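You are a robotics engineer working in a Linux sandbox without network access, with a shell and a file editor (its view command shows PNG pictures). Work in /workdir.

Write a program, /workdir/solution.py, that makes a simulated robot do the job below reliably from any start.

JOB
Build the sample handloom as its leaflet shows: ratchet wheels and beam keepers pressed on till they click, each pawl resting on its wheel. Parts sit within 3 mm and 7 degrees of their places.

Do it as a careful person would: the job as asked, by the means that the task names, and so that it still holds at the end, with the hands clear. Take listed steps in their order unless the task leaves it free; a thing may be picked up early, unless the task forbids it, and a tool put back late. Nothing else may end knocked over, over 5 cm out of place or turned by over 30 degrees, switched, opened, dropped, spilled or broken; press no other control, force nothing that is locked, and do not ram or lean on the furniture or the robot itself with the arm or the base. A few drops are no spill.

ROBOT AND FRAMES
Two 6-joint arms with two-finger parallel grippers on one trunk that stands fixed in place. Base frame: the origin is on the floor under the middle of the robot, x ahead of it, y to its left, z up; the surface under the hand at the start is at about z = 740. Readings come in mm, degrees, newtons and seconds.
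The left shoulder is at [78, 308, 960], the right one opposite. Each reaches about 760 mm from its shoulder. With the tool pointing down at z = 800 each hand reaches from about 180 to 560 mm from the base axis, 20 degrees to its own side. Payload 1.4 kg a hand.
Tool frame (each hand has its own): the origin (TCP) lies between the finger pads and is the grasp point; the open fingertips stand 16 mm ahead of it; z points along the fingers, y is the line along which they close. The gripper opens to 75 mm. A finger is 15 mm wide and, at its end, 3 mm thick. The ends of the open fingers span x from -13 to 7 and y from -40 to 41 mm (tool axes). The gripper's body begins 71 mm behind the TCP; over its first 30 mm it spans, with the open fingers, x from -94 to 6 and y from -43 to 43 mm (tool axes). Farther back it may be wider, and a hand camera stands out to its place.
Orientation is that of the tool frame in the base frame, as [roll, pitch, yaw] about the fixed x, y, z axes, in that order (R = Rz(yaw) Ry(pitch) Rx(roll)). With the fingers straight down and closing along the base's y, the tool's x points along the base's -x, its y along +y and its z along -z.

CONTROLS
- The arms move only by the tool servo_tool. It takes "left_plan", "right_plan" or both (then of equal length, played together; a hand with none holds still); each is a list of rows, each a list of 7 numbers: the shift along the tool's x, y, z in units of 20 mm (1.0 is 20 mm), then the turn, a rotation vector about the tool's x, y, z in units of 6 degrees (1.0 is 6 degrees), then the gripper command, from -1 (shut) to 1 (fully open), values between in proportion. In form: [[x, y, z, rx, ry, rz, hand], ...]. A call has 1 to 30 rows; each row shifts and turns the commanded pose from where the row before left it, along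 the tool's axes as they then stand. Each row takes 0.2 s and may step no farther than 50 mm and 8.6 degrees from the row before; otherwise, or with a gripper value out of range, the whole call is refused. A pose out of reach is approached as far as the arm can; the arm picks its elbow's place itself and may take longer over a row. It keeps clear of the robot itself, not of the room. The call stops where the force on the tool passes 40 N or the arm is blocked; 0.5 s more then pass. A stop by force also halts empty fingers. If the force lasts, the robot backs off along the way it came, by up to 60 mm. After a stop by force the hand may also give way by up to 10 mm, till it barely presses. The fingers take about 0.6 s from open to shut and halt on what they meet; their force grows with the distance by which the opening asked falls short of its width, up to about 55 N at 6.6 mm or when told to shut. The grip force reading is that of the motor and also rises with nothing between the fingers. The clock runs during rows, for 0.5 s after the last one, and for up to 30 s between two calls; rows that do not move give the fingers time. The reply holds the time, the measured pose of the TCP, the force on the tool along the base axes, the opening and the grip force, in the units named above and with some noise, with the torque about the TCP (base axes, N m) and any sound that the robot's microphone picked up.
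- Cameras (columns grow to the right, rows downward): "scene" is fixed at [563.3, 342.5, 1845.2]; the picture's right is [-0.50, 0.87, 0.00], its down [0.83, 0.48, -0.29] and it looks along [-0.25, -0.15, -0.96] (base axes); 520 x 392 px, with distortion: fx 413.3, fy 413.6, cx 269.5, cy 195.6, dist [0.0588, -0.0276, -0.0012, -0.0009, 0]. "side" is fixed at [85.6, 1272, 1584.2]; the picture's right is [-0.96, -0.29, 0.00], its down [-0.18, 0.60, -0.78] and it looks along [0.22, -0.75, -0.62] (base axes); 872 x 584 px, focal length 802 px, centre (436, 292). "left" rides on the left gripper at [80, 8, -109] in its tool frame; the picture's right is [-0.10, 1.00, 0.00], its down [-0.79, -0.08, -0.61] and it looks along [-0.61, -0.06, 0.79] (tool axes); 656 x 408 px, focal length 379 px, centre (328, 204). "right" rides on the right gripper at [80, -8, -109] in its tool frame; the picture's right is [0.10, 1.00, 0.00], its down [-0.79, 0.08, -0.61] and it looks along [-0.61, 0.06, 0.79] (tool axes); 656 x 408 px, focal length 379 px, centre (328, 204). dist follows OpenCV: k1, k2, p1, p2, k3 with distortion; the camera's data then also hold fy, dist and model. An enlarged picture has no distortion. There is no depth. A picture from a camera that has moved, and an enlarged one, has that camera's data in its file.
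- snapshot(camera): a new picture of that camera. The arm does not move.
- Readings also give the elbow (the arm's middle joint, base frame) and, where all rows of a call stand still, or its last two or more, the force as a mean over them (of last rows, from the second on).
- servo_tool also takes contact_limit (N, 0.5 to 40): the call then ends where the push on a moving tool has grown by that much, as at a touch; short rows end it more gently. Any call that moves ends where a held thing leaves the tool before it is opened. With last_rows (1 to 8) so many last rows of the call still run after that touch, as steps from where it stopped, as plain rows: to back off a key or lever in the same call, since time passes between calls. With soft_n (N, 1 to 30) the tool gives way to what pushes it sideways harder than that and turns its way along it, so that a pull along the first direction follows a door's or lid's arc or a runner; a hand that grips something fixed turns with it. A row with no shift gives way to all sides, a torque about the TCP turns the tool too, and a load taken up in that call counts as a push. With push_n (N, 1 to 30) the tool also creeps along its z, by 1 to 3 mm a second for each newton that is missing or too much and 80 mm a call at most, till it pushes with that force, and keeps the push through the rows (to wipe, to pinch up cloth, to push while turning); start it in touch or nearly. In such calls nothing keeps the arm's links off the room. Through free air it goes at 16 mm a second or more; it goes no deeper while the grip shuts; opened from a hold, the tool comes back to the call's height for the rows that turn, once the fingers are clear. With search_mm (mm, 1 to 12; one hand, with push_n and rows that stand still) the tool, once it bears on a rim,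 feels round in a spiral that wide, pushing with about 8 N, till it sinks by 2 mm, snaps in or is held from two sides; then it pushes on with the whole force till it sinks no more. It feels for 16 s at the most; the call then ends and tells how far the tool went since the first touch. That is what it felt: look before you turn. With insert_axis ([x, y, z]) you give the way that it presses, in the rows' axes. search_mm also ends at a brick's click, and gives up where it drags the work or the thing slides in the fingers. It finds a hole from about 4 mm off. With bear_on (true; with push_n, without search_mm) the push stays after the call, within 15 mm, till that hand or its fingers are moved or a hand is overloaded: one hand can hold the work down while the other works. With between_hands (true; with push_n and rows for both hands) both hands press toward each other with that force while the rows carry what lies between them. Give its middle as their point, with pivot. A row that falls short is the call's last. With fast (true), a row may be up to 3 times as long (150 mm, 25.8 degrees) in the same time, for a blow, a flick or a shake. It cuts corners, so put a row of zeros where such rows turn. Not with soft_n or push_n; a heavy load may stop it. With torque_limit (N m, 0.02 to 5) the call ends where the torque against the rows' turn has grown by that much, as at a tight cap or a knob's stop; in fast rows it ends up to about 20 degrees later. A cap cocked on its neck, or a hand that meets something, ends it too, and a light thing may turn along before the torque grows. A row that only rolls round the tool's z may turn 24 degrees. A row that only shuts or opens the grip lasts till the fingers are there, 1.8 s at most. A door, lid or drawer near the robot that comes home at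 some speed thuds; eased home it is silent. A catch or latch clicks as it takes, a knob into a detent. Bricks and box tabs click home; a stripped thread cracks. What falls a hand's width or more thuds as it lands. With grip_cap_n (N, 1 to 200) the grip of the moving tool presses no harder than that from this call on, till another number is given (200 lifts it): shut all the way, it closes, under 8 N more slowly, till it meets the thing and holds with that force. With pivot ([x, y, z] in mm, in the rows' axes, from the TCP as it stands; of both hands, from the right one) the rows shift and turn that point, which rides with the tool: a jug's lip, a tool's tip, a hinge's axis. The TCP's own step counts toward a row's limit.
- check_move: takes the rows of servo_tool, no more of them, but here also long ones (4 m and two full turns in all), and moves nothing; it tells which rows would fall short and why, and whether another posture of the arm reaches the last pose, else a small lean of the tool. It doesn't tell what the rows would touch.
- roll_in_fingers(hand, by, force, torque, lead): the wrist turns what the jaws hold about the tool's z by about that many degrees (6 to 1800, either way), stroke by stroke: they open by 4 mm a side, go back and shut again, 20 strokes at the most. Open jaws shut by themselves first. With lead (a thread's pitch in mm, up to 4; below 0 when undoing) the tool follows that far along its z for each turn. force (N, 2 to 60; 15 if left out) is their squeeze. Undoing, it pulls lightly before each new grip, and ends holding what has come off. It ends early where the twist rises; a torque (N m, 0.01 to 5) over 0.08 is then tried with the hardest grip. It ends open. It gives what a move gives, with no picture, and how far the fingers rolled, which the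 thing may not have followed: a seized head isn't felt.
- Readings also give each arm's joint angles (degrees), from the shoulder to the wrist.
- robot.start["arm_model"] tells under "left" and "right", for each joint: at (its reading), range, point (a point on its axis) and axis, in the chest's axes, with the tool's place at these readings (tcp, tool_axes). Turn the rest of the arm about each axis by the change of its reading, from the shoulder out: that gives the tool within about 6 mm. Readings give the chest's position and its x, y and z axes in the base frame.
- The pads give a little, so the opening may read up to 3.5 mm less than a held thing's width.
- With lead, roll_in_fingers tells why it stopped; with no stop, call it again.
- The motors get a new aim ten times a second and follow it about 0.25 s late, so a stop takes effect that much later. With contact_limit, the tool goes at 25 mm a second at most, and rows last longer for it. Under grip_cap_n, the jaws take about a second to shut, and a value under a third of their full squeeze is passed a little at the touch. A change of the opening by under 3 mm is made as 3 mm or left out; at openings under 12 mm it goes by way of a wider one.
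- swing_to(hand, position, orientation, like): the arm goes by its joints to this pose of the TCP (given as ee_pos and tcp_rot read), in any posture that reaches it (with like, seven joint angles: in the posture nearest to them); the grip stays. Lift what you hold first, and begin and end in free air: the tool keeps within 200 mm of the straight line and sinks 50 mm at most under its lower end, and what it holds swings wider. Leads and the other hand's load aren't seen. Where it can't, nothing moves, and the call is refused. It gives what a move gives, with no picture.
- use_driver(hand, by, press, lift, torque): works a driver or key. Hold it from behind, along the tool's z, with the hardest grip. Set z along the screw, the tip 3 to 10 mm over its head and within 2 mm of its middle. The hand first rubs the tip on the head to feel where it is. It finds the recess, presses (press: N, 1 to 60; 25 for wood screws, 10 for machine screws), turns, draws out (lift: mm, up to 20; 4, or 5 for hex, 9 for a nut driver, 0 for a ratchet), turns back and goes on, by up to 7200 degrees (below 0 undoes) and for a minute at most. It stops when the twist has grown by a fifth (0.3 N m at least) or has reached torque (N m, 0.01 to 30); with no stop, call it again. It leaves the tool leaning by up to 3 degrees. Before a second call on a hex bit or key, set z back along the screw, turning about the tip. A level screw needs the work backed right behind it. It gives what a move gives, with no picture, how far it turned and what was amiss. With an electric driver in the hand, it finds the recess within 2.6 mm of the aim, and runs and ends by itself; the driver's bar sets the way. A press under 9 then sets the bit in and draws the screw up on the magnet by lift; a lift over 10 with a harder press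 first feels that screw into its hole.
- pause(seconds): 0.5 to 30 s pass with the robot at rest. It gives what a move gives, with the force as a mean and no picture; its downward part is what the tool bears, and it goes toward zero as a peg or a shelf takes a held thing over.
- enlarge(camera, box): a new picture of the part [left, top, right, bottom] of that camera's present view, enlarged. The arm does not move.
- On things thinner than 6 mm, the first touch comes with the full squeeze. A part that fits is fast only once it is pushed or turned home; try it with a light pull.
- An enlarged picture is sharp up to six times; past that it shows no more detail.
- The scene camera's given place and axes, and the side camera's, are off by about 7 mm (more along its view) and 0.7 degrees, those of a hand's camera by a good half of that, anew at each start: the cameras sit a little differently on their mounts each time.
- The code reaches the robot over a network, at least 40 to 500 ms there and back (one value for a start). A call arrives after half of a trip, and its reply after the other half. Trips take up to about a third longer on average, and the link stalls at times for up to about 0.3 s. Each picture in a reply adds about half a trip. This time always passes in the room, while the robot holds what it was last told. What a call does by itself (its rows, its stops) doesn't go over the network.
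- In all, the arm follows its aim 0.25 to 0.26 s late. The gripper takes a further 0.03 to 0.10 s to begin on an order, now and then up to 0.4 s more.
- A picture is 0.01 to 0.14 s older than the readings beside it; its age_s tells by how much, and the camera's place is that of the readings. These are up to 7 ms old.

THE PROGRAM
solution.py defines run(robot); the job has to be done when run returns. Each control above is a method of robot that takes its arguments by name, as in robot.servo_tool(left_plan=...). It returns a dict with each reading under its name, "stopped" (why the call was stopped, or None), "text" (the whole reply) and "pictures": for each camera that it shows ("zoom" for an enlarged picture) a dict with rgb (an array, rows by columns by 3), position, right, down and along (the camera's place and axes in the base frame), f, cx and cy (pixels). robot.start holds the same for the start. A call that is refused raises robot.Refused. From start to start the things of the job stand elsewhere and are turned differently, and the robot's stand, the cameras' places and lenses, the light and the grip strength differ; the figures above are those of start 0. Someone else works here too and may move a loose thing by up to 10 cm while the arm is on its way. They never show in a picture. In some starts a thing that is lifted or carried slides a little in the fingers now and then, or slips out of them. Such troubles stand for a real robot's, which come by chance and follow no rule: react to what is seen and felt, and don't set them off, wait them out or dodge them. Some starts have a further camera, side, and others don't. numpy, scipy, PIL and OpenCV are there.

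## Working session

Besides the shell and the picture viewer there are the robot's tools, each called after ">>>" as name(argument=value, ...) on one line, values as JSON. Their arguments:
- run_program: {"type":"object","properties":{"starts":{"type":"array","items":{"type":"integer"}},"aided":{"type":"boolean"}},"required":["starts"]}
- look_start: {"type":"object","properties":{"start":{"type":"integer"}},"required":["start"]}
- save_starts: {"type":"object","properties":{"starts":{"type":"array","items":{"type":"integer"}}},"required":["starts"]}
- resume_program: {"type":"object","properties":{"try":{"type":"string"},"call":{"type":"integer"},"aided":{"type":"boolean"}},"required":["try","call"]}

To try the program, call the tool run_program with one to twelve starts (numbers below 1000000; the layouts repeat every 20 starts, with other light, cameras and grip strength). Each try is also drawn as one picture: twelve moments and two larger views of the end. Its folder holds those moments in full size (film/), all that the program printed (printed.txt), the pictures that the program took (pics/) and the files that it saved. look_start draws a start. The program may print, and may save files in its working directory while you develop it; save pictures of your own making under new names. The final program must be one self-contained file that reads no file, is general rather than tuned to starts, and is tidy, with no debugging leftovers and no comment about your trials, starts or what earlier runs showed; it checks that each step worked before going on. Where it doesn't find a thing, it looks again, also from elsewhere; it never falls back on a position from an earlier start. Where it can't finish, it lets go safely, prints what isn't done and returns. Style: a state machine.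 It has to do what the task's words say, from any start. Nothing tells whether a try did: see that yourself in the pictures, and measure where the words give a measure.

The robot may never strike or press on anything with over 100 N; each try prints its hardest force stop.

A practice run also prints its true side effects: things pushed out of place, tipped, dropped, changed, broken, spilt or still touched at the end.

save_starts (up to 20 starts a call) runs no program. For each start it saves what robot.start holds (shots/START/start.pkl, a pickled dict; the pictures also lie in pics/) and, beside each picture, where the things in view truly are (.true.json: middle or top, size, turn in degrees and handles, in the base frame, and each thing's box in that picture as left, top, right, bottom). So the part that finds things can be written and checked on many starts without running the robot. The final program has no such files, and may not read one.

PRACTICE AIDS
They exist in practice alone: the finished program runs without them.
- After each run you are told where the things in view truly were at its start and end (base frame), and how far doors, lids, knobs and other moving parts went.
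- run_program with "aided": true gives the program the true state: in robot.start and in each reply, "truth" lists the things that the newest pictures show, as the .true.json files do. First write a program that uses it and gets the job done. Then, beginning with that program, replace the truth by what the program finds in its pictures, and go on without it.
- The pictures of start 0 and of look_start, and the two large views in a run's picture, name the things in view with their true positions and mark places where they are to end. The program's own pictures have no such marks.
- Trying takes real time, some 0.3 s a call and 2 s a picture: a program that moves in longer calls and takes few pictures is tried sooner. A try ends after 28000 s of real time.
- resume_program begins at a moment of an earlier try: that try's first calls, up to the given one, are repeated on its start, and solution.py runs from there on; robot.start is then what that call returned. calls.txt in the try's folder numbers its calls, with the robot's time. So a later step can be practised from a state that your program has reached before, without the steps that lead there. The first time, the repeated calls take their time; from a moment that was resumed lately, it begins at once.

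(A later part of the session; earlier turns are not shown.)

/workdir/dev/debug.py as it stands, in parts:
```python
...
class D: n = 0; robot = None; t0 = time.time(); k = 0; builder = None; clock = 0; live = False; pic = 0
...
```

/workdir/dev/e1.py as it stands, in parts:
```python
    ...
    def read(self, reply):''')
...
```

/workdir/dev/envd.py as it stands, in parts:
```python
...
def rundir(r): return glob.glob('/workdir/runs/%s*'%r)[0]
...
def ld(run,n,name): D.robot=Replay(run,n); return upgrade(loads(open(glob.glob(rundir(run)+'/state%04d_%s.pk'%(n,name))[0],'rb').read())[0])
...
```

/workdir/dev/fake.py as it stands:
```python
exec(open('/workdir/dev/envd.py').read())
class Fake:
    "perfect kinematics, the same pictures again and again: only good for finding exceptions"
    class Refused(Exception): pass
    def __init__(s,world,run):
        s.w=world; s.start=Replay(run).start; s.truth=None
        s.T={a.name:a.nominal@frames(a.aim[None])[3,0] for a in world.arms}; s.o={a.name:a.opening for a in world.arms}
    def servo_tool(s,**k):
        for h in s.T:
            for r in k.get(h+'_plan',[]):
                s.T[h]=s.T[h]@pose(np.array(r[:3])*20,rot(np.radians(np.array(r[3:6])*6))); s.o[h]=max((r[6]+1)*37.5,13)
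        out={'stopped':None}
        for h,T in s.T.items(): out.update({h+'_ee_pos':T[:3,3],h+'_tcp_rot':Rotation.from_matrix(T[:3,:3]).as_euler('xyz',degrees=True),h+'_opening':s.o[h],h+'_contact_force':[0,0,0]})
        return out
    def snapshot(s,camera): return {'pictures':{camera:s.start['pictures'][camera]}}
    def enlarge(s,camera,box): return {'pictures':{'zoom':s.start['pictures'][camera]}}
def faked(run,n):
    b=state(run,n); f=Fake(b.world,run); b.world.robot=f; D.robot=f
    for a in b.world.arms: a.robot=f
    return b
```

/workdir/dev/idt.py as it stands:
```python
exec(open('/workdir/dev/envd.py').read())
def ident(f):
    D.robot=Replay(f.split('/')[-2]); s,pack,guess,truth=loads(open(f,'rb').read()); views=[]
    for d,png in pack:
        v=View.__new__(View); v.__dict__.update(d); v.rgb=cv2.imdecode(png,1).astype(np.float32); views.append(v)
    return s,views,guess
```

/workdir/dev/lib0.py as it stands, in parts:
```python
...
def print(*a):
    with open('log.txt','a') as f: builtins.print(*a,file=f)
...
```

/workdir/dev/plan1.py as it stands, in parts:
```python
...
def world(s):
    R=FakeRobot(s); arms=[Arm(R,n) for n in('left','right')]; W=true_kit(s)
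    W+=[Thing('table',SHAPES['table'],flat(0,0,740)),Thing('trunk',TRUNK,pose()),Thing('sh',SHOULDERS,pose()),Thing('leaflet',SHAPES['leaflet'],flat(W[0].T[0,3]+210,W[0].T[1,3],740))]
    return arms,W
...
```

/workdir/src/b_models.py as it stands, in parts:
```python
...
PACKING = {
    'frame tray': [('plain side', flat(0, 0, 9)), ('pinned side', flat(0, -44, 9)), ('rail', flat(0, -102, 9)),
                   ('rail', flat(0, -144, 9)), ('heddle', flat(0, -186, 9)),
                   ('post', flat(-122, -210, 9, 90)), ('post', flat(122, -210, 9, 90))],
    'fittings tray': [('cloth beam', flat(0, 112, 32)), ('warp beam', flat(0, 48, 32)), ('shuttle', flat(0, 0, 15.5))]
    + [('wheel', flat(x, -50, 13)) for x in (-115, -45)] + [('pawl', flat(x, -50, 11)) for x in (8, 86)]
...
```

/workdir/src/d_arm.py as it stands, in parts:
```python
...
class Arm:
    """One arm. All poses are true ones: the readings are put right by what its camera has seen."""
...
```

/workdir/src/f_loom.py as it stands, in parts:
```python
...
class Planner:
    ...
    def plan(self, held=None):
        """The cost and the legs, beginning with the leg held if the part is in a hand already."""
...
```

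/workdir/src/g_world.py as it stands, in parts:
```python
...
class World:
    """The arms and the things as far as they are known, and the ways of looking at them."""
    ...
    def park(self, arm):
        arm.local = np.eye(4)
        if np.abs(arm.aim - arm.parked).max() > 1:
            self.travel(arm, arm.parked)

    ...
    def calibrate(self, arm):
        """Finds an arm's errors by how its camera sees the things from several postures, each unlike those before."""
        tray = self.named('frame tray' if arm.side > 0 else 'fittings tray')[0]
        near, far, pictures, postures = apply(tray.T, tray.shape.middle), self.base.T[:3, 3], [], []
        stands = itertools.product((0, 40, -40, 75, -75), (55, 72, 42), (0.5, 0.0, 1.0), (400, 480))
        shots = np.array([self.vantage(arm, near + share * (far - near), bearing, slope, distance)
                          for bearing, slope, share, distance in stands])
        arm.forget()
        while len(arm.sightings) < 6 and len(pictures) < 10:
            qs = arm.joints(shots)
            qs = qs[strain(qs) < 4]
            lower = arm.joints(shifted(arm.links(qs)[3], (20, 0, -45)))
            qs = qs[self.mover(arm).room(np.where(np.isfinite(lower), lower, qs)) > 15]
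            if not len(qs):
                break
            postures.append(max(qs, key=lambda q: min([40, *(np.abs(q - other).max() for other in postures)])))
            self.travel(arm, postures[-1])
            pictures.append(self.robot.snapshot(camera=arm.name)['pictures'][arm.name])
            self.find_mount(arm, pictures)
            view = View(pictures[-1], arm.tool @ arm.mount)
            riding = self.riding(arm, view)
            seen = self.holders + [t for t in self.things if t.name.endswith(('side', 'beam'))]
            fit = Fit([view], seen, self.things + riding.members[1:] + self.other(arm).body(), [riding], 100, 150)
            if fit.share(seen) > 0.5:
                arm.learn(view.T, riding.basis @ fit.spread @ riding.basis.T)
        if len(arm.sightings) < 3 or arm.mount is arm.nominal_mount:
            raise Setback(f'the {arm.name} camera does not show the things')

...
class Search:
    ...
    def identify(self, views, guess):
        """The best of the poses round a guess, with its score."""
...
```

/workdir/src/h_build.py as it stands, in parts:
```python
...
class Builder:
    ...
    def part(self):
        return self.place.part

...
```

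```bash
cd /workdir; python3 dev/mk.py "stop=s.setbacks>4"; cat dev/env.py | head -12; cat > dev/t.py <<'E'
exec(open('/workdir/dev/fake.py').read())
D.quiet=True
for s in (57,58,43,44):
    run='049_start%d'%s; f=sorted(glob.glob(rundir(run)+'/state*calibrate*'))[0]; n=int(os.path.basename(f)[5:9])
    b=faked(run,n); w=b.world
    tr=World.travel
    for arm in w.arms:
        qs=[]; World.travel=lambda s,a,q:(qs.append(q),tr(s,a,q))
        Arm.learn=lambda s,*a:None; World.find_mount=staticmethod(lambda *a:None)
        t0=time.time()
        try: w.calibrate(arm)
        except Setback as e: pass
        World.travel=tr; w.park(arm)
        print(s,arm.name,'%.0fs'%(time.time()-t0),*[q.round().astype(int) for q in qs[:6]])
b=ld('049_start59',1239,'plan'); print(b.plan(), b.legs[0].width)
E
python3 dev/t.py 2>&1| tail -22 | cut -c1-250; cat > dev/t2.py <<'E'
exec(open('/workdir/dev/idt.py').read())
s,views,guess=ident('/workdir/runs/049_start52/ident0963.pk'); D.quiet=True
s.packed=[t.T @ T for t in s.world.holders for kind, T in PACKING.get(t.name, []) if kind == s.part.name]
print(s.identify(views,guess))
E
python3 dev/t2.py 2>&1 | tail
```

```text
2716 lines
import re,json,glob,pickle,sys,time,os
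os.environ.setdefault('OPENBLAS_NUM_THREADS','1')
exec(open('/workdir/dev/meas.py').read())
for _f in sorted(glob.glob('/workdir/src/[b-y]_*.py')): exec(compile(open(_f).read(),_f,'exec'))
_s=open('/workdir/dev/pm.py').read(); exec(_s[_s.index('def draw'):_s.index('def layout')])
def kit(base,lt,rt):
    W=[Thing('base',SHAPES['base'],flat(base[0],base[1],762,base[2]))]
    for n,p in(('frame tray',lt),('fittings tray',rt)):
        T=flat(p[0],p[1],740,p[2]); W.append(Thing(n,SHAPES[n],T)); W+=[Thing(k,SHAPES[k],T@P) for k,P in PACKING[n]]
    return W
def truth(s):
    seen={}
57 left 3s [ 23 -19 115  70   0   2] [  5  -6 105  74  12  59] [-50 -15 120  72  27  83] [ 43  -9 107  74 -12 -57] [ 86  -2  98  78 -26 -78] [ 17   6  92  84 -14 -99]
57 right 4s [56 17 79 70  0 -1] [44 26 66 79 11 50] [  6 -14 119  68  26  75] [ 67  30  60  81 -11 -51] [ 61  -2 101  74 -12 -58] [ 63  16  80  85 -14 -96]
58 left 3s [ 30 -17 114  69   1   2] [ 13  -5 104  74  12  58] [-51 -20 123  78  27  92] [ 49  -8 106  74 -12 -56] [ 53  10  88  84 -14 -97] [ -1  -1  95  87   3 -74]
58 right 4s [60 23 71 72  0 -1] [48 33 55 82 11 49] [31  2 97 73 11 54] [ 70  37  49  85 -11 -50] [ 61   4  94  73 -12 -55] [26 20 75 86 14 94]
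43 left 3s [ 49  -1 101  66   0   1] [-13 -28 119  75   1   2] [  4 -11 109  75  12  61] [-59 -19 122  76  27  88] [ 46 -14 111  76 -12 -59] [ 91  -4 100  79 -27 -80]
43 right 4s [56 19 77 70  0 -1] [44 28 64 79 11 49] [ 10  -6 113  63  25  68] [ 66  32  58  82 -11 -51] [ 72  -2 110  63 -25 -69] [22 23 71 87 14 93]
44 left 3s [ 11 -11 109  67   0   2] [-4  1 98 73 12 57] [-46  -4 111  65  26  71] [ 29  -2 101  73 -12 -55] [ 76  -2  99  78 -26 -78] [ 33  17  80  85 -14 -95]
44 right 3s [45 18 78 70  0 -1] [33 28 64 79 11 50] [ -5  -7 115  63  25  69] [ 56  31  59  81 -11 -51] [ 59  -4 111  64 -26 -71] [ 8 21 74 86 14 94]
   PLAN keeper inf []
   PLAN keeper 25.8 [('right', 'pass'), ('left', 'place')]
<bound method Builder.spot of <__main__.Builder object at 0x7f68fca54510>> 29
(np.float64(0.9024015475109284), array([[   1. ,   -0. ,    0. ,  414.7],
       [   0. ,    1. ,   -0. , -123.5],
       [  -0. ,    0. ,    1. ,  766.3],
       [   0. ,    0. ,    0. ,    1. ]]))
```

```bash
cd /workdir; sed -i 's/qs = qs\[strain(qs) < 4\]/qs = qs[strain(qs) < 3]/' src/g_world.py; python3 dev/mk.py "stop=s.setbacks>4"
```

```text
2716 lines
```

>>> run_program(starts=[4,60,61,62,63,69,72,73,74,77,78,79])

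```text
start 4: the program ran to its end; ended at 2339 s after 1758 calls; force stops 0; side effects: none; picture: runs/050_start4/film.png
truly, at the start (base frame, mm): loom base middle [420.0, 212.0, 751.0], turned -89.0 degrees; pinned loom side middle [393.0, 600.0, 801.0], turned -5.0 degrees; cross rail middle [389.0, 552.0, 771.0], turned -5.0 degrees; cloth beam middle [389.0, -33.0, 772.0], turned -88.0 degrees; pawl middle [427.0, -194.0, 751.0], turned 2.0 degrees; heddle post middle [259.0, 454.0, 804.0], turned -95.0 degrees; plain loom side middle [397.0, 653.0, 801.0], turned -5.0 degrees; cross rail middle [386.0, 510.0, 771.0], turned -5.0 degrees; warp beam middle [392.0, -97.0, 772.0], turned -88.0 degrees; pawl middle [505.0, -190.0, 751.0], turned 2.0 degrees; heddle post middle [502.0, 434.0, 804.0], turned -95.0 degrees; heddle middle [382.0, 468.0, 794.0], turned -5.0 degrees; sample shuttle middle [393.0, -145.0, 755.0], turned -88.0 degrees; beam keeper middle [293.0, -247.0, 764.0], turned 2.0 degrees; beam keeper middle [363.0, -244.0, 764.0], turned 2.0 degrees; beam keeper middle [433.0, -241.0, 764.0], turned 2.0 degrees
truly, at the end (base frame, mm): loom base middle [421.0, 212.0, 751.0], turned -89.0 degrees; pinned loom side middle [325.0, 209.0, 800.0], turned -89.0 degrees; cross rail middle [417.0, 339.0, 814.0], turned 1.0 degrees; cloth beam middle [419.0, 296.0, 803.0], turned -89.0 degrees; pawl middle [317.0, 274.0, 831.0], turned 91.0 degrees; heddle post middle [485.0, 213.0, 800.0], turned -89.0 degrees; plain loom side middle [505.0, 213.0, 800.0], turned -89.0 degrees; cross rail middle [423.0, 84.0, 814.0], turned 1.0 degrees; warp beam middle [423.0, 126.0, 803.0], turned -89.0 degrees; pawl middle [323.0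, 144.0, 831.0], turned -89.0 degrees; heddle post middle [357.0, 210.0, 800.0], turned 91.0 degrees; heddle middle [420.0, 211.0, 830.0], turned 1.0 degrees; sample shuttle middle [421.0, 246.0, 851.0], turned -89.0 degrees; beam keeper middle [333.0, 294.0, 826.0], turned -88.0 degrees; beam keeper middle [338.0, 124.0, 826.0], turned 88.0 degrees; beam keeper middle [503.0, 298.0, 826.0], turned 93.0 degrees
Setback: the left arm was stopped: stopped in row 14 (left hand): the held thing left the tool; the commanded pose is now the measured one.
Setback: the keeper is not where it was.
The loom is built.

start 60: the program ran to its end; ended at 2848 s after 1727 calls; force stops 0; side effects: none; picture: runs/050_start60/film.png
truly, at the start (base frame, mm): loom base middle [345.0, 172.0, 751.0], turned -89.0 degrees; pinned loom side middle [328.0, 560.0, 801.0], turned 3.0 degrees; cross rail middle [330.0, 512.0, 771.0], turned 3.0 degrees; cloth beam middle [358.0, -59.0, 772.0], turned -93.0 degrees; pawl middle [380.0, -223.0, 751.0], turned -3.0 degrees; heddle post middle [215.0, 397.0, 804.0], turned -87.0 degrees; plain loom side middle [325.0, 614.0, 801.0], turned 3.0 degrees; cross rail middle [333.0, 470.0, 771.0], turned 3.0 degrees; warp beam middle [355.0, -123.0, 772.0], turned -93.0 degrees; pawl middle [458.0, -227.0, 751.0], turned -3.0 degrees; heddle post middle [459.0, 411.0, 804.0], turned -87.0 degrees; heddle middle [335.0, 428.0, 794.0], turned 3.0 degrees; sample shuttle middle [352.0, -171.0, 755.0], turned -93.0 degrees; beam keeper middle [201.0, -278.0, 760.0], turned 171.0 degrees; beam keeper middle [312.0, -267.0, 764.0], turned -3.0 degrees; beam keeper middle [356.0, -289.0, 765.0], turned -3.0 degrees
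truly, at the end (base frame, mm): loom base middle [346.0, 172.0, 751.0], turned -89.0 degrees; pinned loom side middle [251.0, 170.0, 800.0], turned -89.0 degrees; cross rail middle [343.0, 300.0, 814.0], turned 1.0 degrees; cloth beam middle [345.0, 257.0, 803.0], turned -89.0 degrees; pawl middle [243.0, 235.0, 830.0], turned 91.0 degrees; heddle post middle [411.0, 173.0, 800.0], turned -89.0 degrees; plain loom side middle [431.0, 173.0, 800.0], turned -89.0 degrees; cross rail middle [348.0, 44.0, 814.0], turned 1.0 degrees; warp beam middle [348.0, 87.0, 803.0], turned -89.0 degrees; pawl middle [248.0, 105.0, 830.0], turned -89.0 degrees; heddle post middle [282.0, 171.0, 800.0], turned 91.0 degrees; heddle middle [347.0, 172.0, 830.0], turned 1.0 degrees; sample shuttle middle [347.0, 207.0, 851.0], turned -89.0 degrees; beam keeper middle [259.0, 256.0, 826.0], turned 91.0 degrees; beam keeper middle [263.0, 86.0, 826.0], turned 88.0 degrees; beam keeper middle [430.0, 258.0, 826.0], turned -89.0 degrees
Setback: the keeper is not where it was.
Setback: the keeper is not where it was.
Setback: the shuttle is not where it was.
Setback: there is no way to bring the shuttle to its place.
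The loom is built.

start 61: the program ran to its end; ended at 2157 s after 1603 calls; force stops 0; side effects: none; picture: runs/050_start61/film.png
truly, at the start (base frame, mm): loom base middle [432.0, 161.0, 751.0], turned -87.0 degrees; pinned loom side middle [383.0, 554.0, 801.0], turned -3.0 degrees; cross rail middle [380.0, 506.0, 771.0], turned -3.0 degrees; cloth beam middle [366.0, -73.0, 772.0], turned -85.0 degrees; pawl middle [410.0, -232.0, 751.0], turned 5.0 degrees; heddle post middle [253.0, 405.0, 804.0], turned -93.0 degrees; plain loom side middle [386.0, 608.0, 801.0], turned -3.0 degrees; cross rail middle [378.0, 464.0, 771.0], turned -3.0 degrees; warp beam middle [371.0, -137.0, 772.0], turned -85.0 degrees; pawl middle [488.0, -226.0, 751.0], turned 5.0 degrees; heddle post middle [496.0, 392.0, 804.0], turned -93.0 degrees; heddle middle [376.0, 422.0, 794.0], turned -3.0 degrees; sample shuttle middle [375.0, -185.0, 755.0], turned -85.0 degrees; beam keeper middle [278.0, -292.0, 764.0], turned 5.0 degrees; beam keeper middle [348.0, -286.0, 764.0], turned 5.0 degrees; beam keeper middle [528.0, -278.0, 760.0], turned 84.0 degrees
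truly, at the end (base frame, mm): loom base middle [432.0, 161.0, 751.0], turned -87.0 degrees; pinned loom side middle [337.0, 156.0, 800.0], turned -87.0 degrees; cross rail middle [425.0, 289.0, 814.0], turned 3.0 degrees; cloth beam middle [428.0, 246.0, 803.0], turned -87.0 degrees; pawl middle [328.0, 221.0, 831.0], turned 93.0 degrees; heddle post middle [497.0, 165.0, 800.0], turned -87.0 degrees; plain loom side middle [517.0, 166.0, 800.0], turned -87.0 degrees; cross rail middle [438.0, 33.0, 814.0], turned 3.0 degrees; warp beam middle [437.0, 77.0, 803.0], turned -87.0 degrees; pawl middle [336.0, 91.0, 831.0], turned -87.0 degrees; heddle post middle [368.0, 158.0, 800.0], turned 93.0 degrees; heddle middle [432.0, 161.0, 830.0], turned 3.0 degrees; sample shuttle middle [430.0, 196.0, 851.0], turned 93.0 degrees; beam keeper middle [343.0, 242.0, 826.0], turned 93.0 degrees; beam keeper middle [352.0, 72.0, 826.0], turned 90.0 degrees; beam keeper middle [513.0, 251.0, 826.0], turned 94.0 degrees
Setback: the keeper is not where it was.
The loom is built.

start 62: the program ran to its end; ended at 2236 s after 1593 calls; force stops 0; side effects: none; picture: runs/050_start62/film.png
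truly, at the start (base frame, mm): loom base middle [451.0, 114.0, 751.0], turned -93.0 degrees; pinned loom side middle [428.0, 505.0, 801.0], turned 6.0 degrees; cross rail middle [433.0, 457.0, 771.0], turned 6.0 degrees; cloth beam middle [451.0, -128.0, 772.0], turned -90.0 degrees; pawl middle [481.0, -290.0, 751.0], turned 0.0 degrees; heddle post middle [322.0, 338.0, 804.0], turned -84.0 degrees; plain loom side middle [423.0, 559.0, 801.0], turned 6.0 degrees; cross rail middle [437.0, 416.0, 771.0], turned 6.0 degrees; warp beam middle [451.0, -192.0, 772.0], turned -90.0 degrees; pawl middle [559.0, -290.0, 751.0], turned 0.0 degrees; heddle post middle [565.0, 362.0, 804.0], turned -84.0 degrees; heddle middle [441.0, 374.0, 794.0], turned 6.0 degrees; sample shuttle middle [450.0, -240.0, 755.0], turned -90.0 degrees; beam keeper middle [345.0, -338.0, 764.0], turned 0.0 degrees; beam keeper middle [415.0, -338.0, 764.0], turned 0.0 degrees; beam keeper middle [596.0, -335.0, 760.0], turned 72.0 degrees
truly, at the end (base frame, mm): loom base middle [451.0, 114.0, 751.0], turned -93.0 degrees; pinned loom side middle [356.0, 118.0, 800.0], turned -93.0 degrees; cross rail middle [457.0, 241.0, 814.0], turned -3.0 degrees; cloth beam middle [456.0, 198.0, 803.0], turned -93.0 degrees; pawl middle [353.0, 183.0, 830.0], turned 87.0 degrees; heddle post middle [515.0, 111.0, 800.0], turned -93.0 degrees; plain loom side middle [536.0, 110.0, 800.0], turned -93.0 degrees; cross rail middle [445.0, -14.0, 814.0], turned -3.0 degrees; warp beam middle [448.0, 28.0, 803.0], turned -93.0 degrees; pawl middle [348.0, 53.0, 831.0], turned -93.0 degrees; heddle post middle [388.0, 117.0, 800.0], turned 87.0 degrees; heddle middle [452.0, 114.0, 830.0], turned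 -3.0 degrees; sample shuttle middle [453.0, 149.0, 851.0], turned 87.0 degrees; beam keeper middle [370.0, 202.0, 826.0], turned -93.0 degrees; beam keeper middle [362.0, 33.0, 826.0], turned 87.0 degrees; beam keeper middle [540.0, 195.0, 826.0], turned 87.0 degrees
Setback: the keeper is not where it was.
The loom is built.

start 63: the program ran to its end; ended at 2220 s after 1548 calls; force stops 0; side effects: none; picture: runs/050_start63/film.png
truly, at the start (base frame, mm): loom base middle [343.0, 245.0, 751.0], turned -175.0 degrees; pinned loom side middle [336.0, 660.0, 801.0], turned -9.0 degrees; cross rail middle [328.0, 612.0, 771.0], turned -9.0 degrees; cloth beam middle [375.0, 45.0, 772.0], turned -98.0 degrees; pawl middle [384.0, -120.0, 751.0], turned -8.0 degrees; heddle post middle [190.0, 526.0, 804.0], turned -99.0 degrees; plain loom side middle [345.0, 713.0, 801.0], turned -9.0 degrees; cross rail middle [321.0, 571.0, 771.0], turned -9.0 degrees; warp beam middle [367.0, -18.0, 772.0], turned -98.0 degrees; pawl middle [462.0, -130.0, 751.0], turned -8.0 degrees; heddle post middle [431.0, 486.0, 804.0], turned -99.0 degrees; heddle middle [314.0, 530.0, 794.0], turned -9.0 degrees; sample shuttle middle [360.0, -66.0, 755.0], turned -98.0 degrees; beam keeper middle [243.0, -149.0, 764.0], turned -8.0 degrees; beam keeper middle [313.0, -158.0, 764.0], turned -8.0 degrees; beam keeper middle [382.0, -168.0, 764.0], turned -8.0 degrees
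truly, at the end (base frame, mm): loom base middle [343.0, 246.0, 751.0], turned -175.0 degrees; pinned loom side middle [352.0, 151.0, 800.0], turned 5.0 degrees; cross rail middle [217.0, 233.0, 814.0], turned -85.0 degrees; cloth beam middle [259.0, 238.0, 803.0], turned 5.0 degrees; pawl middle [288.0, 138.0, 830.0], turned -175.0 degrees; heddle post middle [337.0, 310.0, 800.0], turned 5.0 degrees; plain loom side middle [336.0, 330.0, 800.0], turned 5.0 degrees; cross rail middle [471.0, 257.0, 814.0], turned 95.0 degrees; warp beam middle [428.0, 254.0, 803.0], turned 5.0 degrees; pawl middle [418.0, 152.0, 830.0], turned 5.0 degrees; heddle post middle [349.0, 182.0, 800.0], turned -175.0 degrees; heddle middle [343.0, 246.0, 830.0], turned 96.0 degrees; sample shuttle middle [309.0, 243.0, 851.0], turned 5.0 degrees; beam keeper middle [267.0, 153.0, 826.0], turned 5.0 degrees; beam keeper middle [436.0, 169.0, 826.0], turned 5.0 degrees; beam keeper middle [251.0, 323.0, 826.0], turned -176.0 degrees
Setback: the keeper is not where it was.
The loom is built.

start 69: the program ran to its end; ended at 2525 s after 1522 calls; force stops 0; side effects: none; picture: runs/050_start69/film.png
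truly, at the start (base frame, mm): loom base middle [421.0, 214.0, 751.0], turned -86.0 degrees; pinned loom side middle [387.0, 605.0, 801.0], turned -3.0 degrees; cross rail middle [385.0, 557.0, 771.0], turned -3.0 degrees; cloth beam middle [421.0, -21.0, 772.0], turned -90.0 degrees; pawl middle [452.0, -183.0, 751.0], turned 0.0 degrees; heddle post middle [258.0, 454.0, 804.0], turned -93.0 degrees; plain loom side middle [389.0, 659.0, 801.0], turned -3.0 degrees; cross rail middle [383.0, 515.0, 771.0], turned -3.0 degrees; warp beam middle [421.0, -85.0, 772.0], turned -90.0 degrees; pawl middle [530.0, -183.0, 751.0], turned 0.0 degrees; heddle post middle [502.0, 443.0, 804.0], turned -93.0 degrees; heddle middle [381.0, 473.0, 794.0], turned -3.0 degrees; sample shuttle middle [421.0, -133.0, 755.0], turned -90.0 degrees; beam keeper middle [316.0, -232.0, 764.0], turned 0.0 degrees; beam keeper middle [287.0, -86.0, 753.0], turned -46.0 degrees; beam keeper middle [456.0, -231.0, 764.0], turned 0.0 degrees
truly, at the end (base frame, mm): loom base middle [422.0, 215.0, 751.0], turned -86.0 degrees; pinned loom side middle [327.0, 208.0, 800.0], turned -86.0 degrees; cross rail middle [413.0, 343.0, 814.0], turned 4.0 degrees; cloth beam middle [416.0, 300.0, 803.0], turned -86.0 degrees; pawl middle [316.0, 273.0, 831.0], turned 94.0 degrees; heddle post middle [486.0, 219.0, 800.0], turned -86.0 degrees; plain loom side middle [507.0, 221.0, 800.0], turned -86.0 degrees; cross rail middle [431.0, 87.0, 814.0], turned 4.0 degrees; warp beam middle [428.0, 131.0, 803.0], turned -86.0 degrees; pawl middle [327.0, 143.0, 830.0], turned -86.0 degrees; heddle post middle [359.0, 210.0, 800.0], turned 94.0 degrees; heddle middle [423.0, 214.0, 830.0], turned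 4.0 degrees; sample shuttle middle [421.0, 250.0, 851.0], turned -86.0 degrees; beam keeper middle [331.0, 294.0, 826.0], turned -86.0 degrees; beam keeper middle [343.0, 124.0, 826.0], turned 94.0 degrees; beam keeper middle [501.0, 306.0, 826.0], turned -86.0 degrees
Setback: the keeper is not where it was.
Setback: the shuttle is not where it was.
The loom is built.

start 72: the program ran to its end; ended at 2673 s after 1920 calls; force stops 0; side effects: none; picture: runs/050_start72/film.png
truly, at the start (base frame, mm): loom base middle [341.0, 250.0, 751.0], turned -178.0 degrees; pinned loom side middle [305.0, 628.0, 801.0], turned 4.0 degrees; cross rail middle [308.0, 581.0, 771.0], turned 4.0 degrees; cloth beam middle [356.0, 41.0, 772.0], turned -93.0 degrees; pawl middle [378.0, -122.0, 751.0], turned -3.0 degrees; heddle post middle [193.0, 465.0, 804.0], turned -86.0 degrees; plain loom side middle [301.0, 682.0, 801.0], turned 4.0 degrees; cross rail middle [310.0, 539.0, 771.0], turned 4.0 degrees; warp beam middle [353.0, -22.0, 772.0], turned -93.0 degrees; pawl middle [456.0, -126.0, 751.0], turned -3.0 degrees; heddle post middle [436.0, 480.0, 804.0], turned -86.0 degrees; heddle middle [313.0, 497.0, 794.0], turned 4.0 degrees; sample shuttle middle [350.0, -70.0, 755.0], turned -93.0 degrees; beam keeper middle [212.0, -51.0, 753.0], turned -176.0 degrees; beam keeper middle [309.0, -166.0, 764.0], turned -3.0 degrees; beam keeper middle [379.0, -170.0, 764.0], turned -3.0 degrees
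truly, at the end (base frame, mm): loom base middle [341.0, 250.0, 751.0], turned -178.0 degrees; pinned loom side middle [345.0, 155.0, 800.0], turned 2.0 degrees; cross rail middle [213.0, 245.0, 814.0], turned -88.0 degrees; cloth beam middle [256.0, 247.0, 803.0], turned 2.0 degrees; pawl middle [281.0, 147.0, 830.0], turned -178.0 degrees; heddle post middle [339.0, 315.0, 800.0], turned 2.0 degrees; plain loom side middle [338.0, 335.0, 800.0], turned 2.0 degrees; cross rail middle [469.0, 255.0, 814.0], turned 92.0 degrees; warp beam middle [426.0, 254.0, 803.0], turned 2.0 degrees; pawl middle [410.0, 152.0, 831.0], turned 2.0 degrees; heddle post middle [344.0, 187.0, 800.0], turned -178.0 degrees; heddle middle [342.0, 250.0, 830.0], turned -88.0 degrees; sample shuttle middle [306.0, 250.0, 851.0], turned -178.0 degrees; beam keeper middle [260.0, 162.0, 826.0], turned 2.0 degrees; beam keeper middle [430.0, 169.0, 826.0], turned 2.0 degrees; beam keeper middle [253.0, 332.0, 826.0], turned -179.0 degrees
Setback: the keeper is not where it was.
Setback: the keeper does not go in.
Setback: the keeper does not go in.
Setback: the keeper does not go in.
The loom is built.

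start 73: the program ran to its end; ended at 1944 s after 1399 calls; force stops 0; side effects: sampler shuttle is still touched; sampler shuttle does not stay where it was left; picture: runs/050_start73/film.png
truly, at the start (base frame, mm): loom base middle [418.0, 177.0, 751.0], turned -88.0 degrees; pinned loom side middle [455.0, 554.0, 801.0], turned 1.0 degrees; cross rail middle [456.0, 506.0, 771.0], turned 1.0 degrees; cloth beam middle [405.0, -57.0, 772.0], turned -88.0 degrees; pawl middle [443.0, -217.0, 751.0], turned 2.0 degrees; heddle post middle [335.0, 397.0, 804.0], turned -89.0 degrees; plain loom side middle [455.0, 608.0, 801.0], turned 1.0 degrees; cross rail middle [456.0, 464.0, 771.0], turned 1.0 degrees; warp beam middle [408.0, -121.0, 772.0], turned -88.0 degrees; pawl middle [520.0, -214.0, 751.0], turned 2.0 degrees; heddle post middle [579.0, 399.0, 804.0], turned -89.0 degrees; heddle middle [457.0, 422.0, 794.0], turned 1.0 degrees; sample shuttle middle [409.0, -169.0, 755.0], turned -88.0 degrees; beam keeper middle [309.0, -271.0, 764.0], turned 2.0 degrees; beam keeper middle [379.0, -268.0, 764.0], turned 2.0 degrees; beam keeper middle [449.0, -265.0, 764.0], turned 2.0 degrees
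truly, at the end (base frame, mm): loom base middle [418.0, 177.0, 751.0], turned -88.0 degrees; pinned loom side middle [323.0, 174.0, 800.0], turned -88.0 degrees; cross rail middle [414.0, 304.0, 814.0], turned 2.0 degrees; cloth beam middle [417.0, 261.0, 803.0], turned -88.0 degrees; pawl middle [317.0, 239.0, 831.0], turned 91.0 degrees; heddle post middle [483.0, 178.0, 800.0], turned -88.0 degrees; plain loom side middle [503.0, 178.0, 800.0], turned -88.0 degrees; cross rail middle [421.0, 49.0, 814.0], turned 2.0 degrees; warp beam middle [422.0, 92.0, 803.0], turned -88.0 degrees; pawl middle [322.0, 109.0, 831.0], turned -88.0 degrees; heddle post middle [355.0, 175.0, 800.0], turned 92.0 degrees; heddle middle [419.0, 177.0, 830.0], turned 1.0 degrees; sample shuttle middle [431.0, -143.0, 782.0], turned -87.0 degrees; beam keeper middle [331.0, 259.0, 826.0], turned -88.0 degrees; beam keeper middle [336.0, 89.0, 826.0], turned 91.0 degrees; beam keeper middle [501.0, 263.0, 826.0], turned 92.0 degrees
Setback: the keeper is not where it was.
Setback: the shuttle is not where it was.
  r = _umath_linalg.det(a, signature=signature)
rgence
    raise LinAlgError("SVD did not converge")
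numpy.linalg.LinAlgError: SVD did not converge

start 74: the program ran to its end; ended at 2353 s after 1639 calls; force stops 0; side effects: none; picture: runs/050_start74/film.png
truly, at the start (base frame, mm): loom base middle [421.0, 236.0, 751.0], turned 166.0 degrees; pinned loom side middle [419.0, 654.0, 801.0], turned 2.0 degrees; cross rail middle [421.0, 606.0, 771.0], turned 2.0 degrees; cloth beam middle [414.0, 28.0, 772.0], turned -85.0 degrees; pawl middle [458.0, -131.0, 751.0], turned 5.0 degrees; heddle post middle [303.0, 494.0, 804.0], turned -88.0 degrees; plain loom side middle [417.0, 708.0, 801.0], turned 2.0 degrees; cross rail middle [422.0, 564.0, 771.0], turned 2.0 degrees; warp beam middle [419.0, -36.0, 772.0], turned -85.0 degrees; pawl middle [535.0, -124.0, 751.0], turned 5.0 degrees; heddle post middle [546.0, 502.0, 804.0], turned -88.0 degrees; heddle middle [424.0, 522.0, 794.0], turned 2.0 degrees; sample shuttle middle [423.0, -84.0, 755.0], turned -85.0 degrees; beam keeper middle [326.0, -190.0, 764.0], turned 5.0 degrees; beam keeper middle [283.0, -7.0, 753.0], turned 18.0 degrees; beam keeper middle [465.0, -178.0, 764.0], turned 5.0 degrees
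truly, at the end (base frame, mm): loom base middle [382.0, 236.0, 751.0], turned 170.0 degrees; pinned loom side middle [366.0, 143.0, 800.0], turned -10.0 degrees; cross rail middle [256.0, 257.0, 814.0], turned -100.0 degrees; cloth beam middle [298.0, 251.0, 803.0], turned -10.0 degrees; pawl middle [301.0, 147.0, 830.0], turned 170.0 degrees; heddle post middle [393.0, 300.0, 800.0], turned -10.0 degrees; plain loom side middle [396.0, 320.0, 800.0], turned -10.0 degrees; cross rail middle [508.0, 214.0, 814.0], turned 80.0 degrees; warp beam middle [465.0, 223.0, 803.0], turned -10.0 degrees; pawl middle [429.0, 127.0, 830.0], turned -10.0 degrees; heddle post middle [372.0, 173.0, 800.0], turned 170.0 degrees; heddle middle [383.0, 236.0, 830.0], turned 80.0 degrees; sample shuttle middle [347.0, 243.0, 851.0], turned 170.0 degrees; beam keeper middle [284.0, 167.0, 826.0], turned 171.0 degrees; beam keeper middle [451.0, 138.0, 826.0], turned 170.0 degrees; beam keeper middle [312.0, 334.0, 826.0], turned 170.0 degrees
Setback: the pinned side is not where it was.
Setback: the keeper is not where it was.
Setback: the pawl is not in the fingers as it was.
The loom is built.

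start 77: the program ran to its end; ended at 6198 s after 4306 calls; force stops 1, the hardest at 40 N; side effects: none; picture: runs/050_start77/film.png
truly, at the start (base frame, mm): loom base middle [372.0, 260.0, 751.0], turned -90.0 degrees; pinned loom side middle [358.0, 660.0, 801.0], turned -6.0 degrees; cross rail middle [353.0, 612.0, 771.0], turned -6.0 degrees; cloth beam middle [312.0, 24.0, 772.0], turned -85.0 degrees; pawl middle [356.0, -135.0, 751.0], turned 5.0 degrees; heddle post middle [221.0, 516.0, 804.0], turned -96.0 degrees; plain loom side middle [363.0, 714.0, 801.0], turned -6.0 degrees; cross rail middle [349.0, 570.0, 771.0], turned -6.0 degrees; warp beam middle [317.0, -40.0, 772.0], turned -85.0 degrees; pawl middle [433.0, -128.0, 751.0], turned 5.0 degrees; heddle post middle [464.0, 493.0, 804.0], turned -96.0 degrees; heddle middle [345.0, 528.0, 794.0], turned -6.0 degrees; sample shuttle middle [321.0, -88.0, 755.0], turned -85.0 degrees; beam keeper middle [224.0, -194.0, 764.0], turned 5.0 degrees; beam keeper middle [473.0, -173.0, 760.0], turned 119.0 degrees; beam keeper middle [364.0, -183.0, 764.0], turned 5.0 degrees
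truly, at the end (base frame, mm): loom base middle [372.0, 261.0, 751.0], turned -90.0 degrees; pinned loom side middle [468.0, 260.0, 800.0], turned 90.0 degrees; cross rail middle [373.0, 132.0, 814.0], turned 0.0 degrees; cloth beam middle [372.0, 175.0, 803.0], turned 90.0 degrees; pawl middle [472.0, 195.0, 830.0], turned -90.0 degrees; heddle post middle [309.0, 261.0, 800.0], turned 90.0 degrees; plain loom side middle [288.0, 260.0, 800.0], turned 90.0 degrees; cross rail middle [373.0, 388.0, 814.0], turned 0.0 degrees; warp beam middle [372.0, 345.0, 803.0], turned 90.0 degrees; pawl middle [473.0, 325.0, 830.0], turned 90.0 degrees; heddle post middle [437.0, 261.0, 800.0], turned -90.0 degrees; heddle middle [372.0, 261.0, 830.0], turned 0.0 degrees; sample shuttle middle [373.0, 225.0, 851.0], turned -90.0 degrees; beam keeper middle [458.0, 175.0, 826.0], turned -89.0 degrees; beam keeper middle [458.0, 345.0, 826.0], turned 90.0 degrees; beam keeper middle [288.0, 175.0, 826.0], turned 93.0 degrees
Setback: the cloth beam does not go in.
Setback: the cloth beam does not go in.
Setback: the left arm was stopped: stopped in row 1 (left hand): the force on the tool passed its limit at 40 N (the readings are from after the stop); the commanded pose is now the measured one.
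Setback: the keeper is not where it was.
The loom is built.

start 78: the program ran to its end; ended at 1363 s after 870 calls; force stops 0; side effects: none; picture: runs/050_start78/film.png
truly, at the start (base frame, mm): loom base middle [333.0, 317.0, 751.0], turned -83.0 degrees; pinned loom side middle [360.0, 712.0, 801.0], turned -2.0 degrees; cross rail middle [359.0, 664.0, 771.0], turned -2.0 degrees; cloth beam middle [329.0, 85.0, 772.0], turned -88.0 degrees; pawl middle [365.0, -76.0, 751.0], turned 2.0 degrees; heddle post middle [234.0, 559.0, 804.0], turned -92.0 degrees; plain loom side middle [362.0, 766.0, 801.0], turned -2.0 degrees; cross rail middle [358.0, 622.0, 771.0], turned -2.0 degrees; warp beam middle [331.0, 21.0, 772.0], turned -88.0 degrees; pawl middle [442.0, -74.0, 751.0], turned 2.0 degrees; heddle post middle [478.0, 552.0, 804.0], turned -92.0 degrees; heddle middle [356.0, 580.0, 794.0], turned -2.0 degrees; sample shuttle middle [332.0, -27.0, 755.0], turned -88.0 degrees; beam keeper middle [198.0, -139.0, 759.0], turned 0.0 degrees; beam keeper middle [300.0, -126.0, 764.0], turned 2.0 degrees; beam keeper middle [370.0, -124.0, 764.0], turned 2.0 degrees
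truly, at the end (base frame, mm): loom base middle [332.0, 317.0, 751.0], turned -83.0 degrees; pinned loom side middle [426.0, 328.0, 800.0], turned 97.0 degrees; cross rail middle [347.0, 190.0, 814.0], turned 7.0 degrees; cloth beam middle [341.0, 232.0, 803.0], turned -83.0 degrees; pawl middle [365.0, -77.0, 751.0], turned 2.0 degrees; heddle post middle [269.0, 310.0, 800.0], turned 97.0 degrees; plain loom side middle [247.0, 306.0, 801.0], turned 97.0 degrees; cross rail middle [316.0, 444.0, 814.0], turned 7.0 degrees; warp beam middle [319.0, 401.0, 803.0], turned -83.0 degrees; pawl middle [442.0, -74.0, 751.0], turned 2.0 degrees; heddle post middle [396.0, 325.0, 800.0], turned -83.0 degrees; heddle middle [356.0, 580.0, 794.0], turned -2.0 degrees; sample shuttle middle [332.0, -28.0, 755.0], turned -88.0 degrees; beam keeper middle [197.0, -140.0, 756.0], turned 1.0 degrees; beam keeper middle [300.0, -127.0, 764.0], turned 2.0 degrees; beam keeper middle [370.0, -125.0, 764.0], turned 2.0 degrees
Setback: the wheel is not where it was.
Setback: the keeper is not where it was.
Setback: the keeper is not where it was.
Setback: the keeper is not where it was.
Setback: the keeper is not where it was.
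Setback: the keeper is not where it was.

start 79: the program ran to its end; ended at 2179 s after 1313 calls; force stops 0; side effects: none; picture: runs/050_start79/film.png
truly, at the start (base frame, mm): loom base middle [401.0, 161.0, 751.0], turned -91.0 degrees; pinned loom side middle [345.0, 552.0, 801.0], turned 0.0 degrees; cross rail middle [345.0, 504.0, 771.0], turned 0.0 degrees; cloth beam middle [314.0, -80.0, 772.0], turned -93.0 degrees; pawl middle [336.0, -243.0, 751.0], turned -3.0 degrees; heddle post middle [224.0, 395.0, 804.0], turned -90.0 degrees; plain loom side middle [345.0, 606.0, 801.0], turned 0.0 degrees; cross rail middle [346.0, 462.0, 771.0], turned 0.0 degrees; warp beam middle [311.0, -144.0, 772.0], turned -93.0 degrees; pawl middle [414.0, -248.0, 751.0], turned -3.0 degrees; heddle post middle [468.0, 396.0, 804.0], turned -90.0 degrees; heddle middle [346.0, 420.0, 794.0], turned 0.0 degrees; sample shuttle middle [308.0, -192.0, 755.0], turned -93.0 degrees; beam keeper middle [198.0, -284.0, 764.0], turned -3.0 degrees; beam keeper middle [268.0, -288.0, 764.0], turned -3.0 degrees; beam keeper middle [176.0, -62.0, 753.0], turned 174.0 degrees
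truly, at the end (base frame, mm): loom base middle [402.0, 161.0, 751.0], turned -91.0 degrees; pinned loom side middle [307.0, 162.0, 800.0], turned -91.0 degrees; cross rail middle [405.0, 289.0, 814.0], turned -1.0 degrees; cloth beam middle [403.0, 246.0, 803.0], turned -91.0 degrees; pawl middle [336.0, -243.0, 751.0], turned -3.0 degrees; heddle post middle [466.0, 160.0, 800.0], turned -91.0 degrees; plain loom side middle [487.0, 159.0, 800.0], turned -91.0 degrees; cross rail middle [399.0, 33.0, 814.0], turned -1.0 degrees; warp beam middle [401.0, 75.0, 803.0], turned 89.0 degrees; pawl middle [414.0, -248.0, 751.0], turned -3.0 degrees; heddle post middle [338.0, 162.0, 800.0], turned 89.0 degrees; heddle middle [346.0, 420.0, 794.0], turned 0.0 degrees; sample shuttle middle [354.0, -179.0, 755.0], turned -93.0 degrees; beam keeper middle [318.0, 247.0, 826.0], turned -91.0 degrees; beam keeper middle [315.0, 77.0, 826.0], turned 85.0 degrees; beam keeper middle [179.0, -64.0, 753.0], turned 172.0 degrees
Setback: the keeper is not where it was.
Setback: the keeper is not where it was.
Setback: the keeper is not where it was.
Setback: the keeper is not where it was.
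Setback: the keeper is not where it was.
```

```bash
cd /workdir && cp -r src src_old11 && wc -l src/*.py && tail -30 runs/050_start73/log.txt | cut -c1-220
```

```text
    11 src/0_head.py
   213 src/a_geom.py
   135 src/b_models.py
   340 src/c_vision.py
   256 src/d_arm.py
   121 src/e_plan.py
   347 src/f_loom.py
   385 src/g_world.py
   717 src/h_build.py
  2525 total
                ~^^^^^^^^^^^^
  File "solution.py", line 2381, in weigh
    if self.world.look(arm, starts=48, slack=slack).support[self.part] > 0.45:
       ~~~~~~~~~~~~~~~^^^^^^^^^^^^^^^^^^^^^^^^^^^^^
  File "solution.py", line 2616, in _look2
    return _look(s, *a, **k)
  File "solution.py", line 1672, in look
    riding, steady = self.riding(arm, views[0]), [*self.holders, *self.built]
                     ~~~~~~~~~~~^^^^^^^^^^^^^^^
  File "solution.py", line 1617, in riding
    freedom.basis = arm.camera_doubt()
                    ~~~~~~~~~~~~~~~~^^
  File "solution.py", line 855, in camera_doubt
    J = np.array([untwist(self.camera(self.q, self.errors + 0.1 * e) @ here, pivot) * 10 for e in np.eye(11)]).T
                  ~~~~~~~^^^^^^^^^^^^^^^^^^^^^^^^^^^^^^^^^^^^^^^^^^^^^^^^^^^^^^^^^^
  File "solution.py", line 85, in untwist
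    return np.r_[apply(T, pivot) - pivot, rotvec(T)]
                                          ~~~~~~^^^
  File "solution.py", line 39, in rotvec
    return Rotation.from_matrix(R[..., :3, :3]).as_rotvec()
           ~~~~~~~~~~~~~~~~~~~~^^^^^^^^^^^^^^^^
  File "scipy/spatial/transform/_rotation.pyx", line 1159, in scipy.spatial.transform._rotation.Rotation.from_matrix
    u, s, vh = gufunc(a, signature=signature)
               ~~~~~~^^^^^^^^^^^^^^^^^^^^^^^^
    raise LinAlgError("SVD did not converge")
numpy.linalg.LinAlgError: SVD did not converge

1399 END clock 1944 real 1668
```

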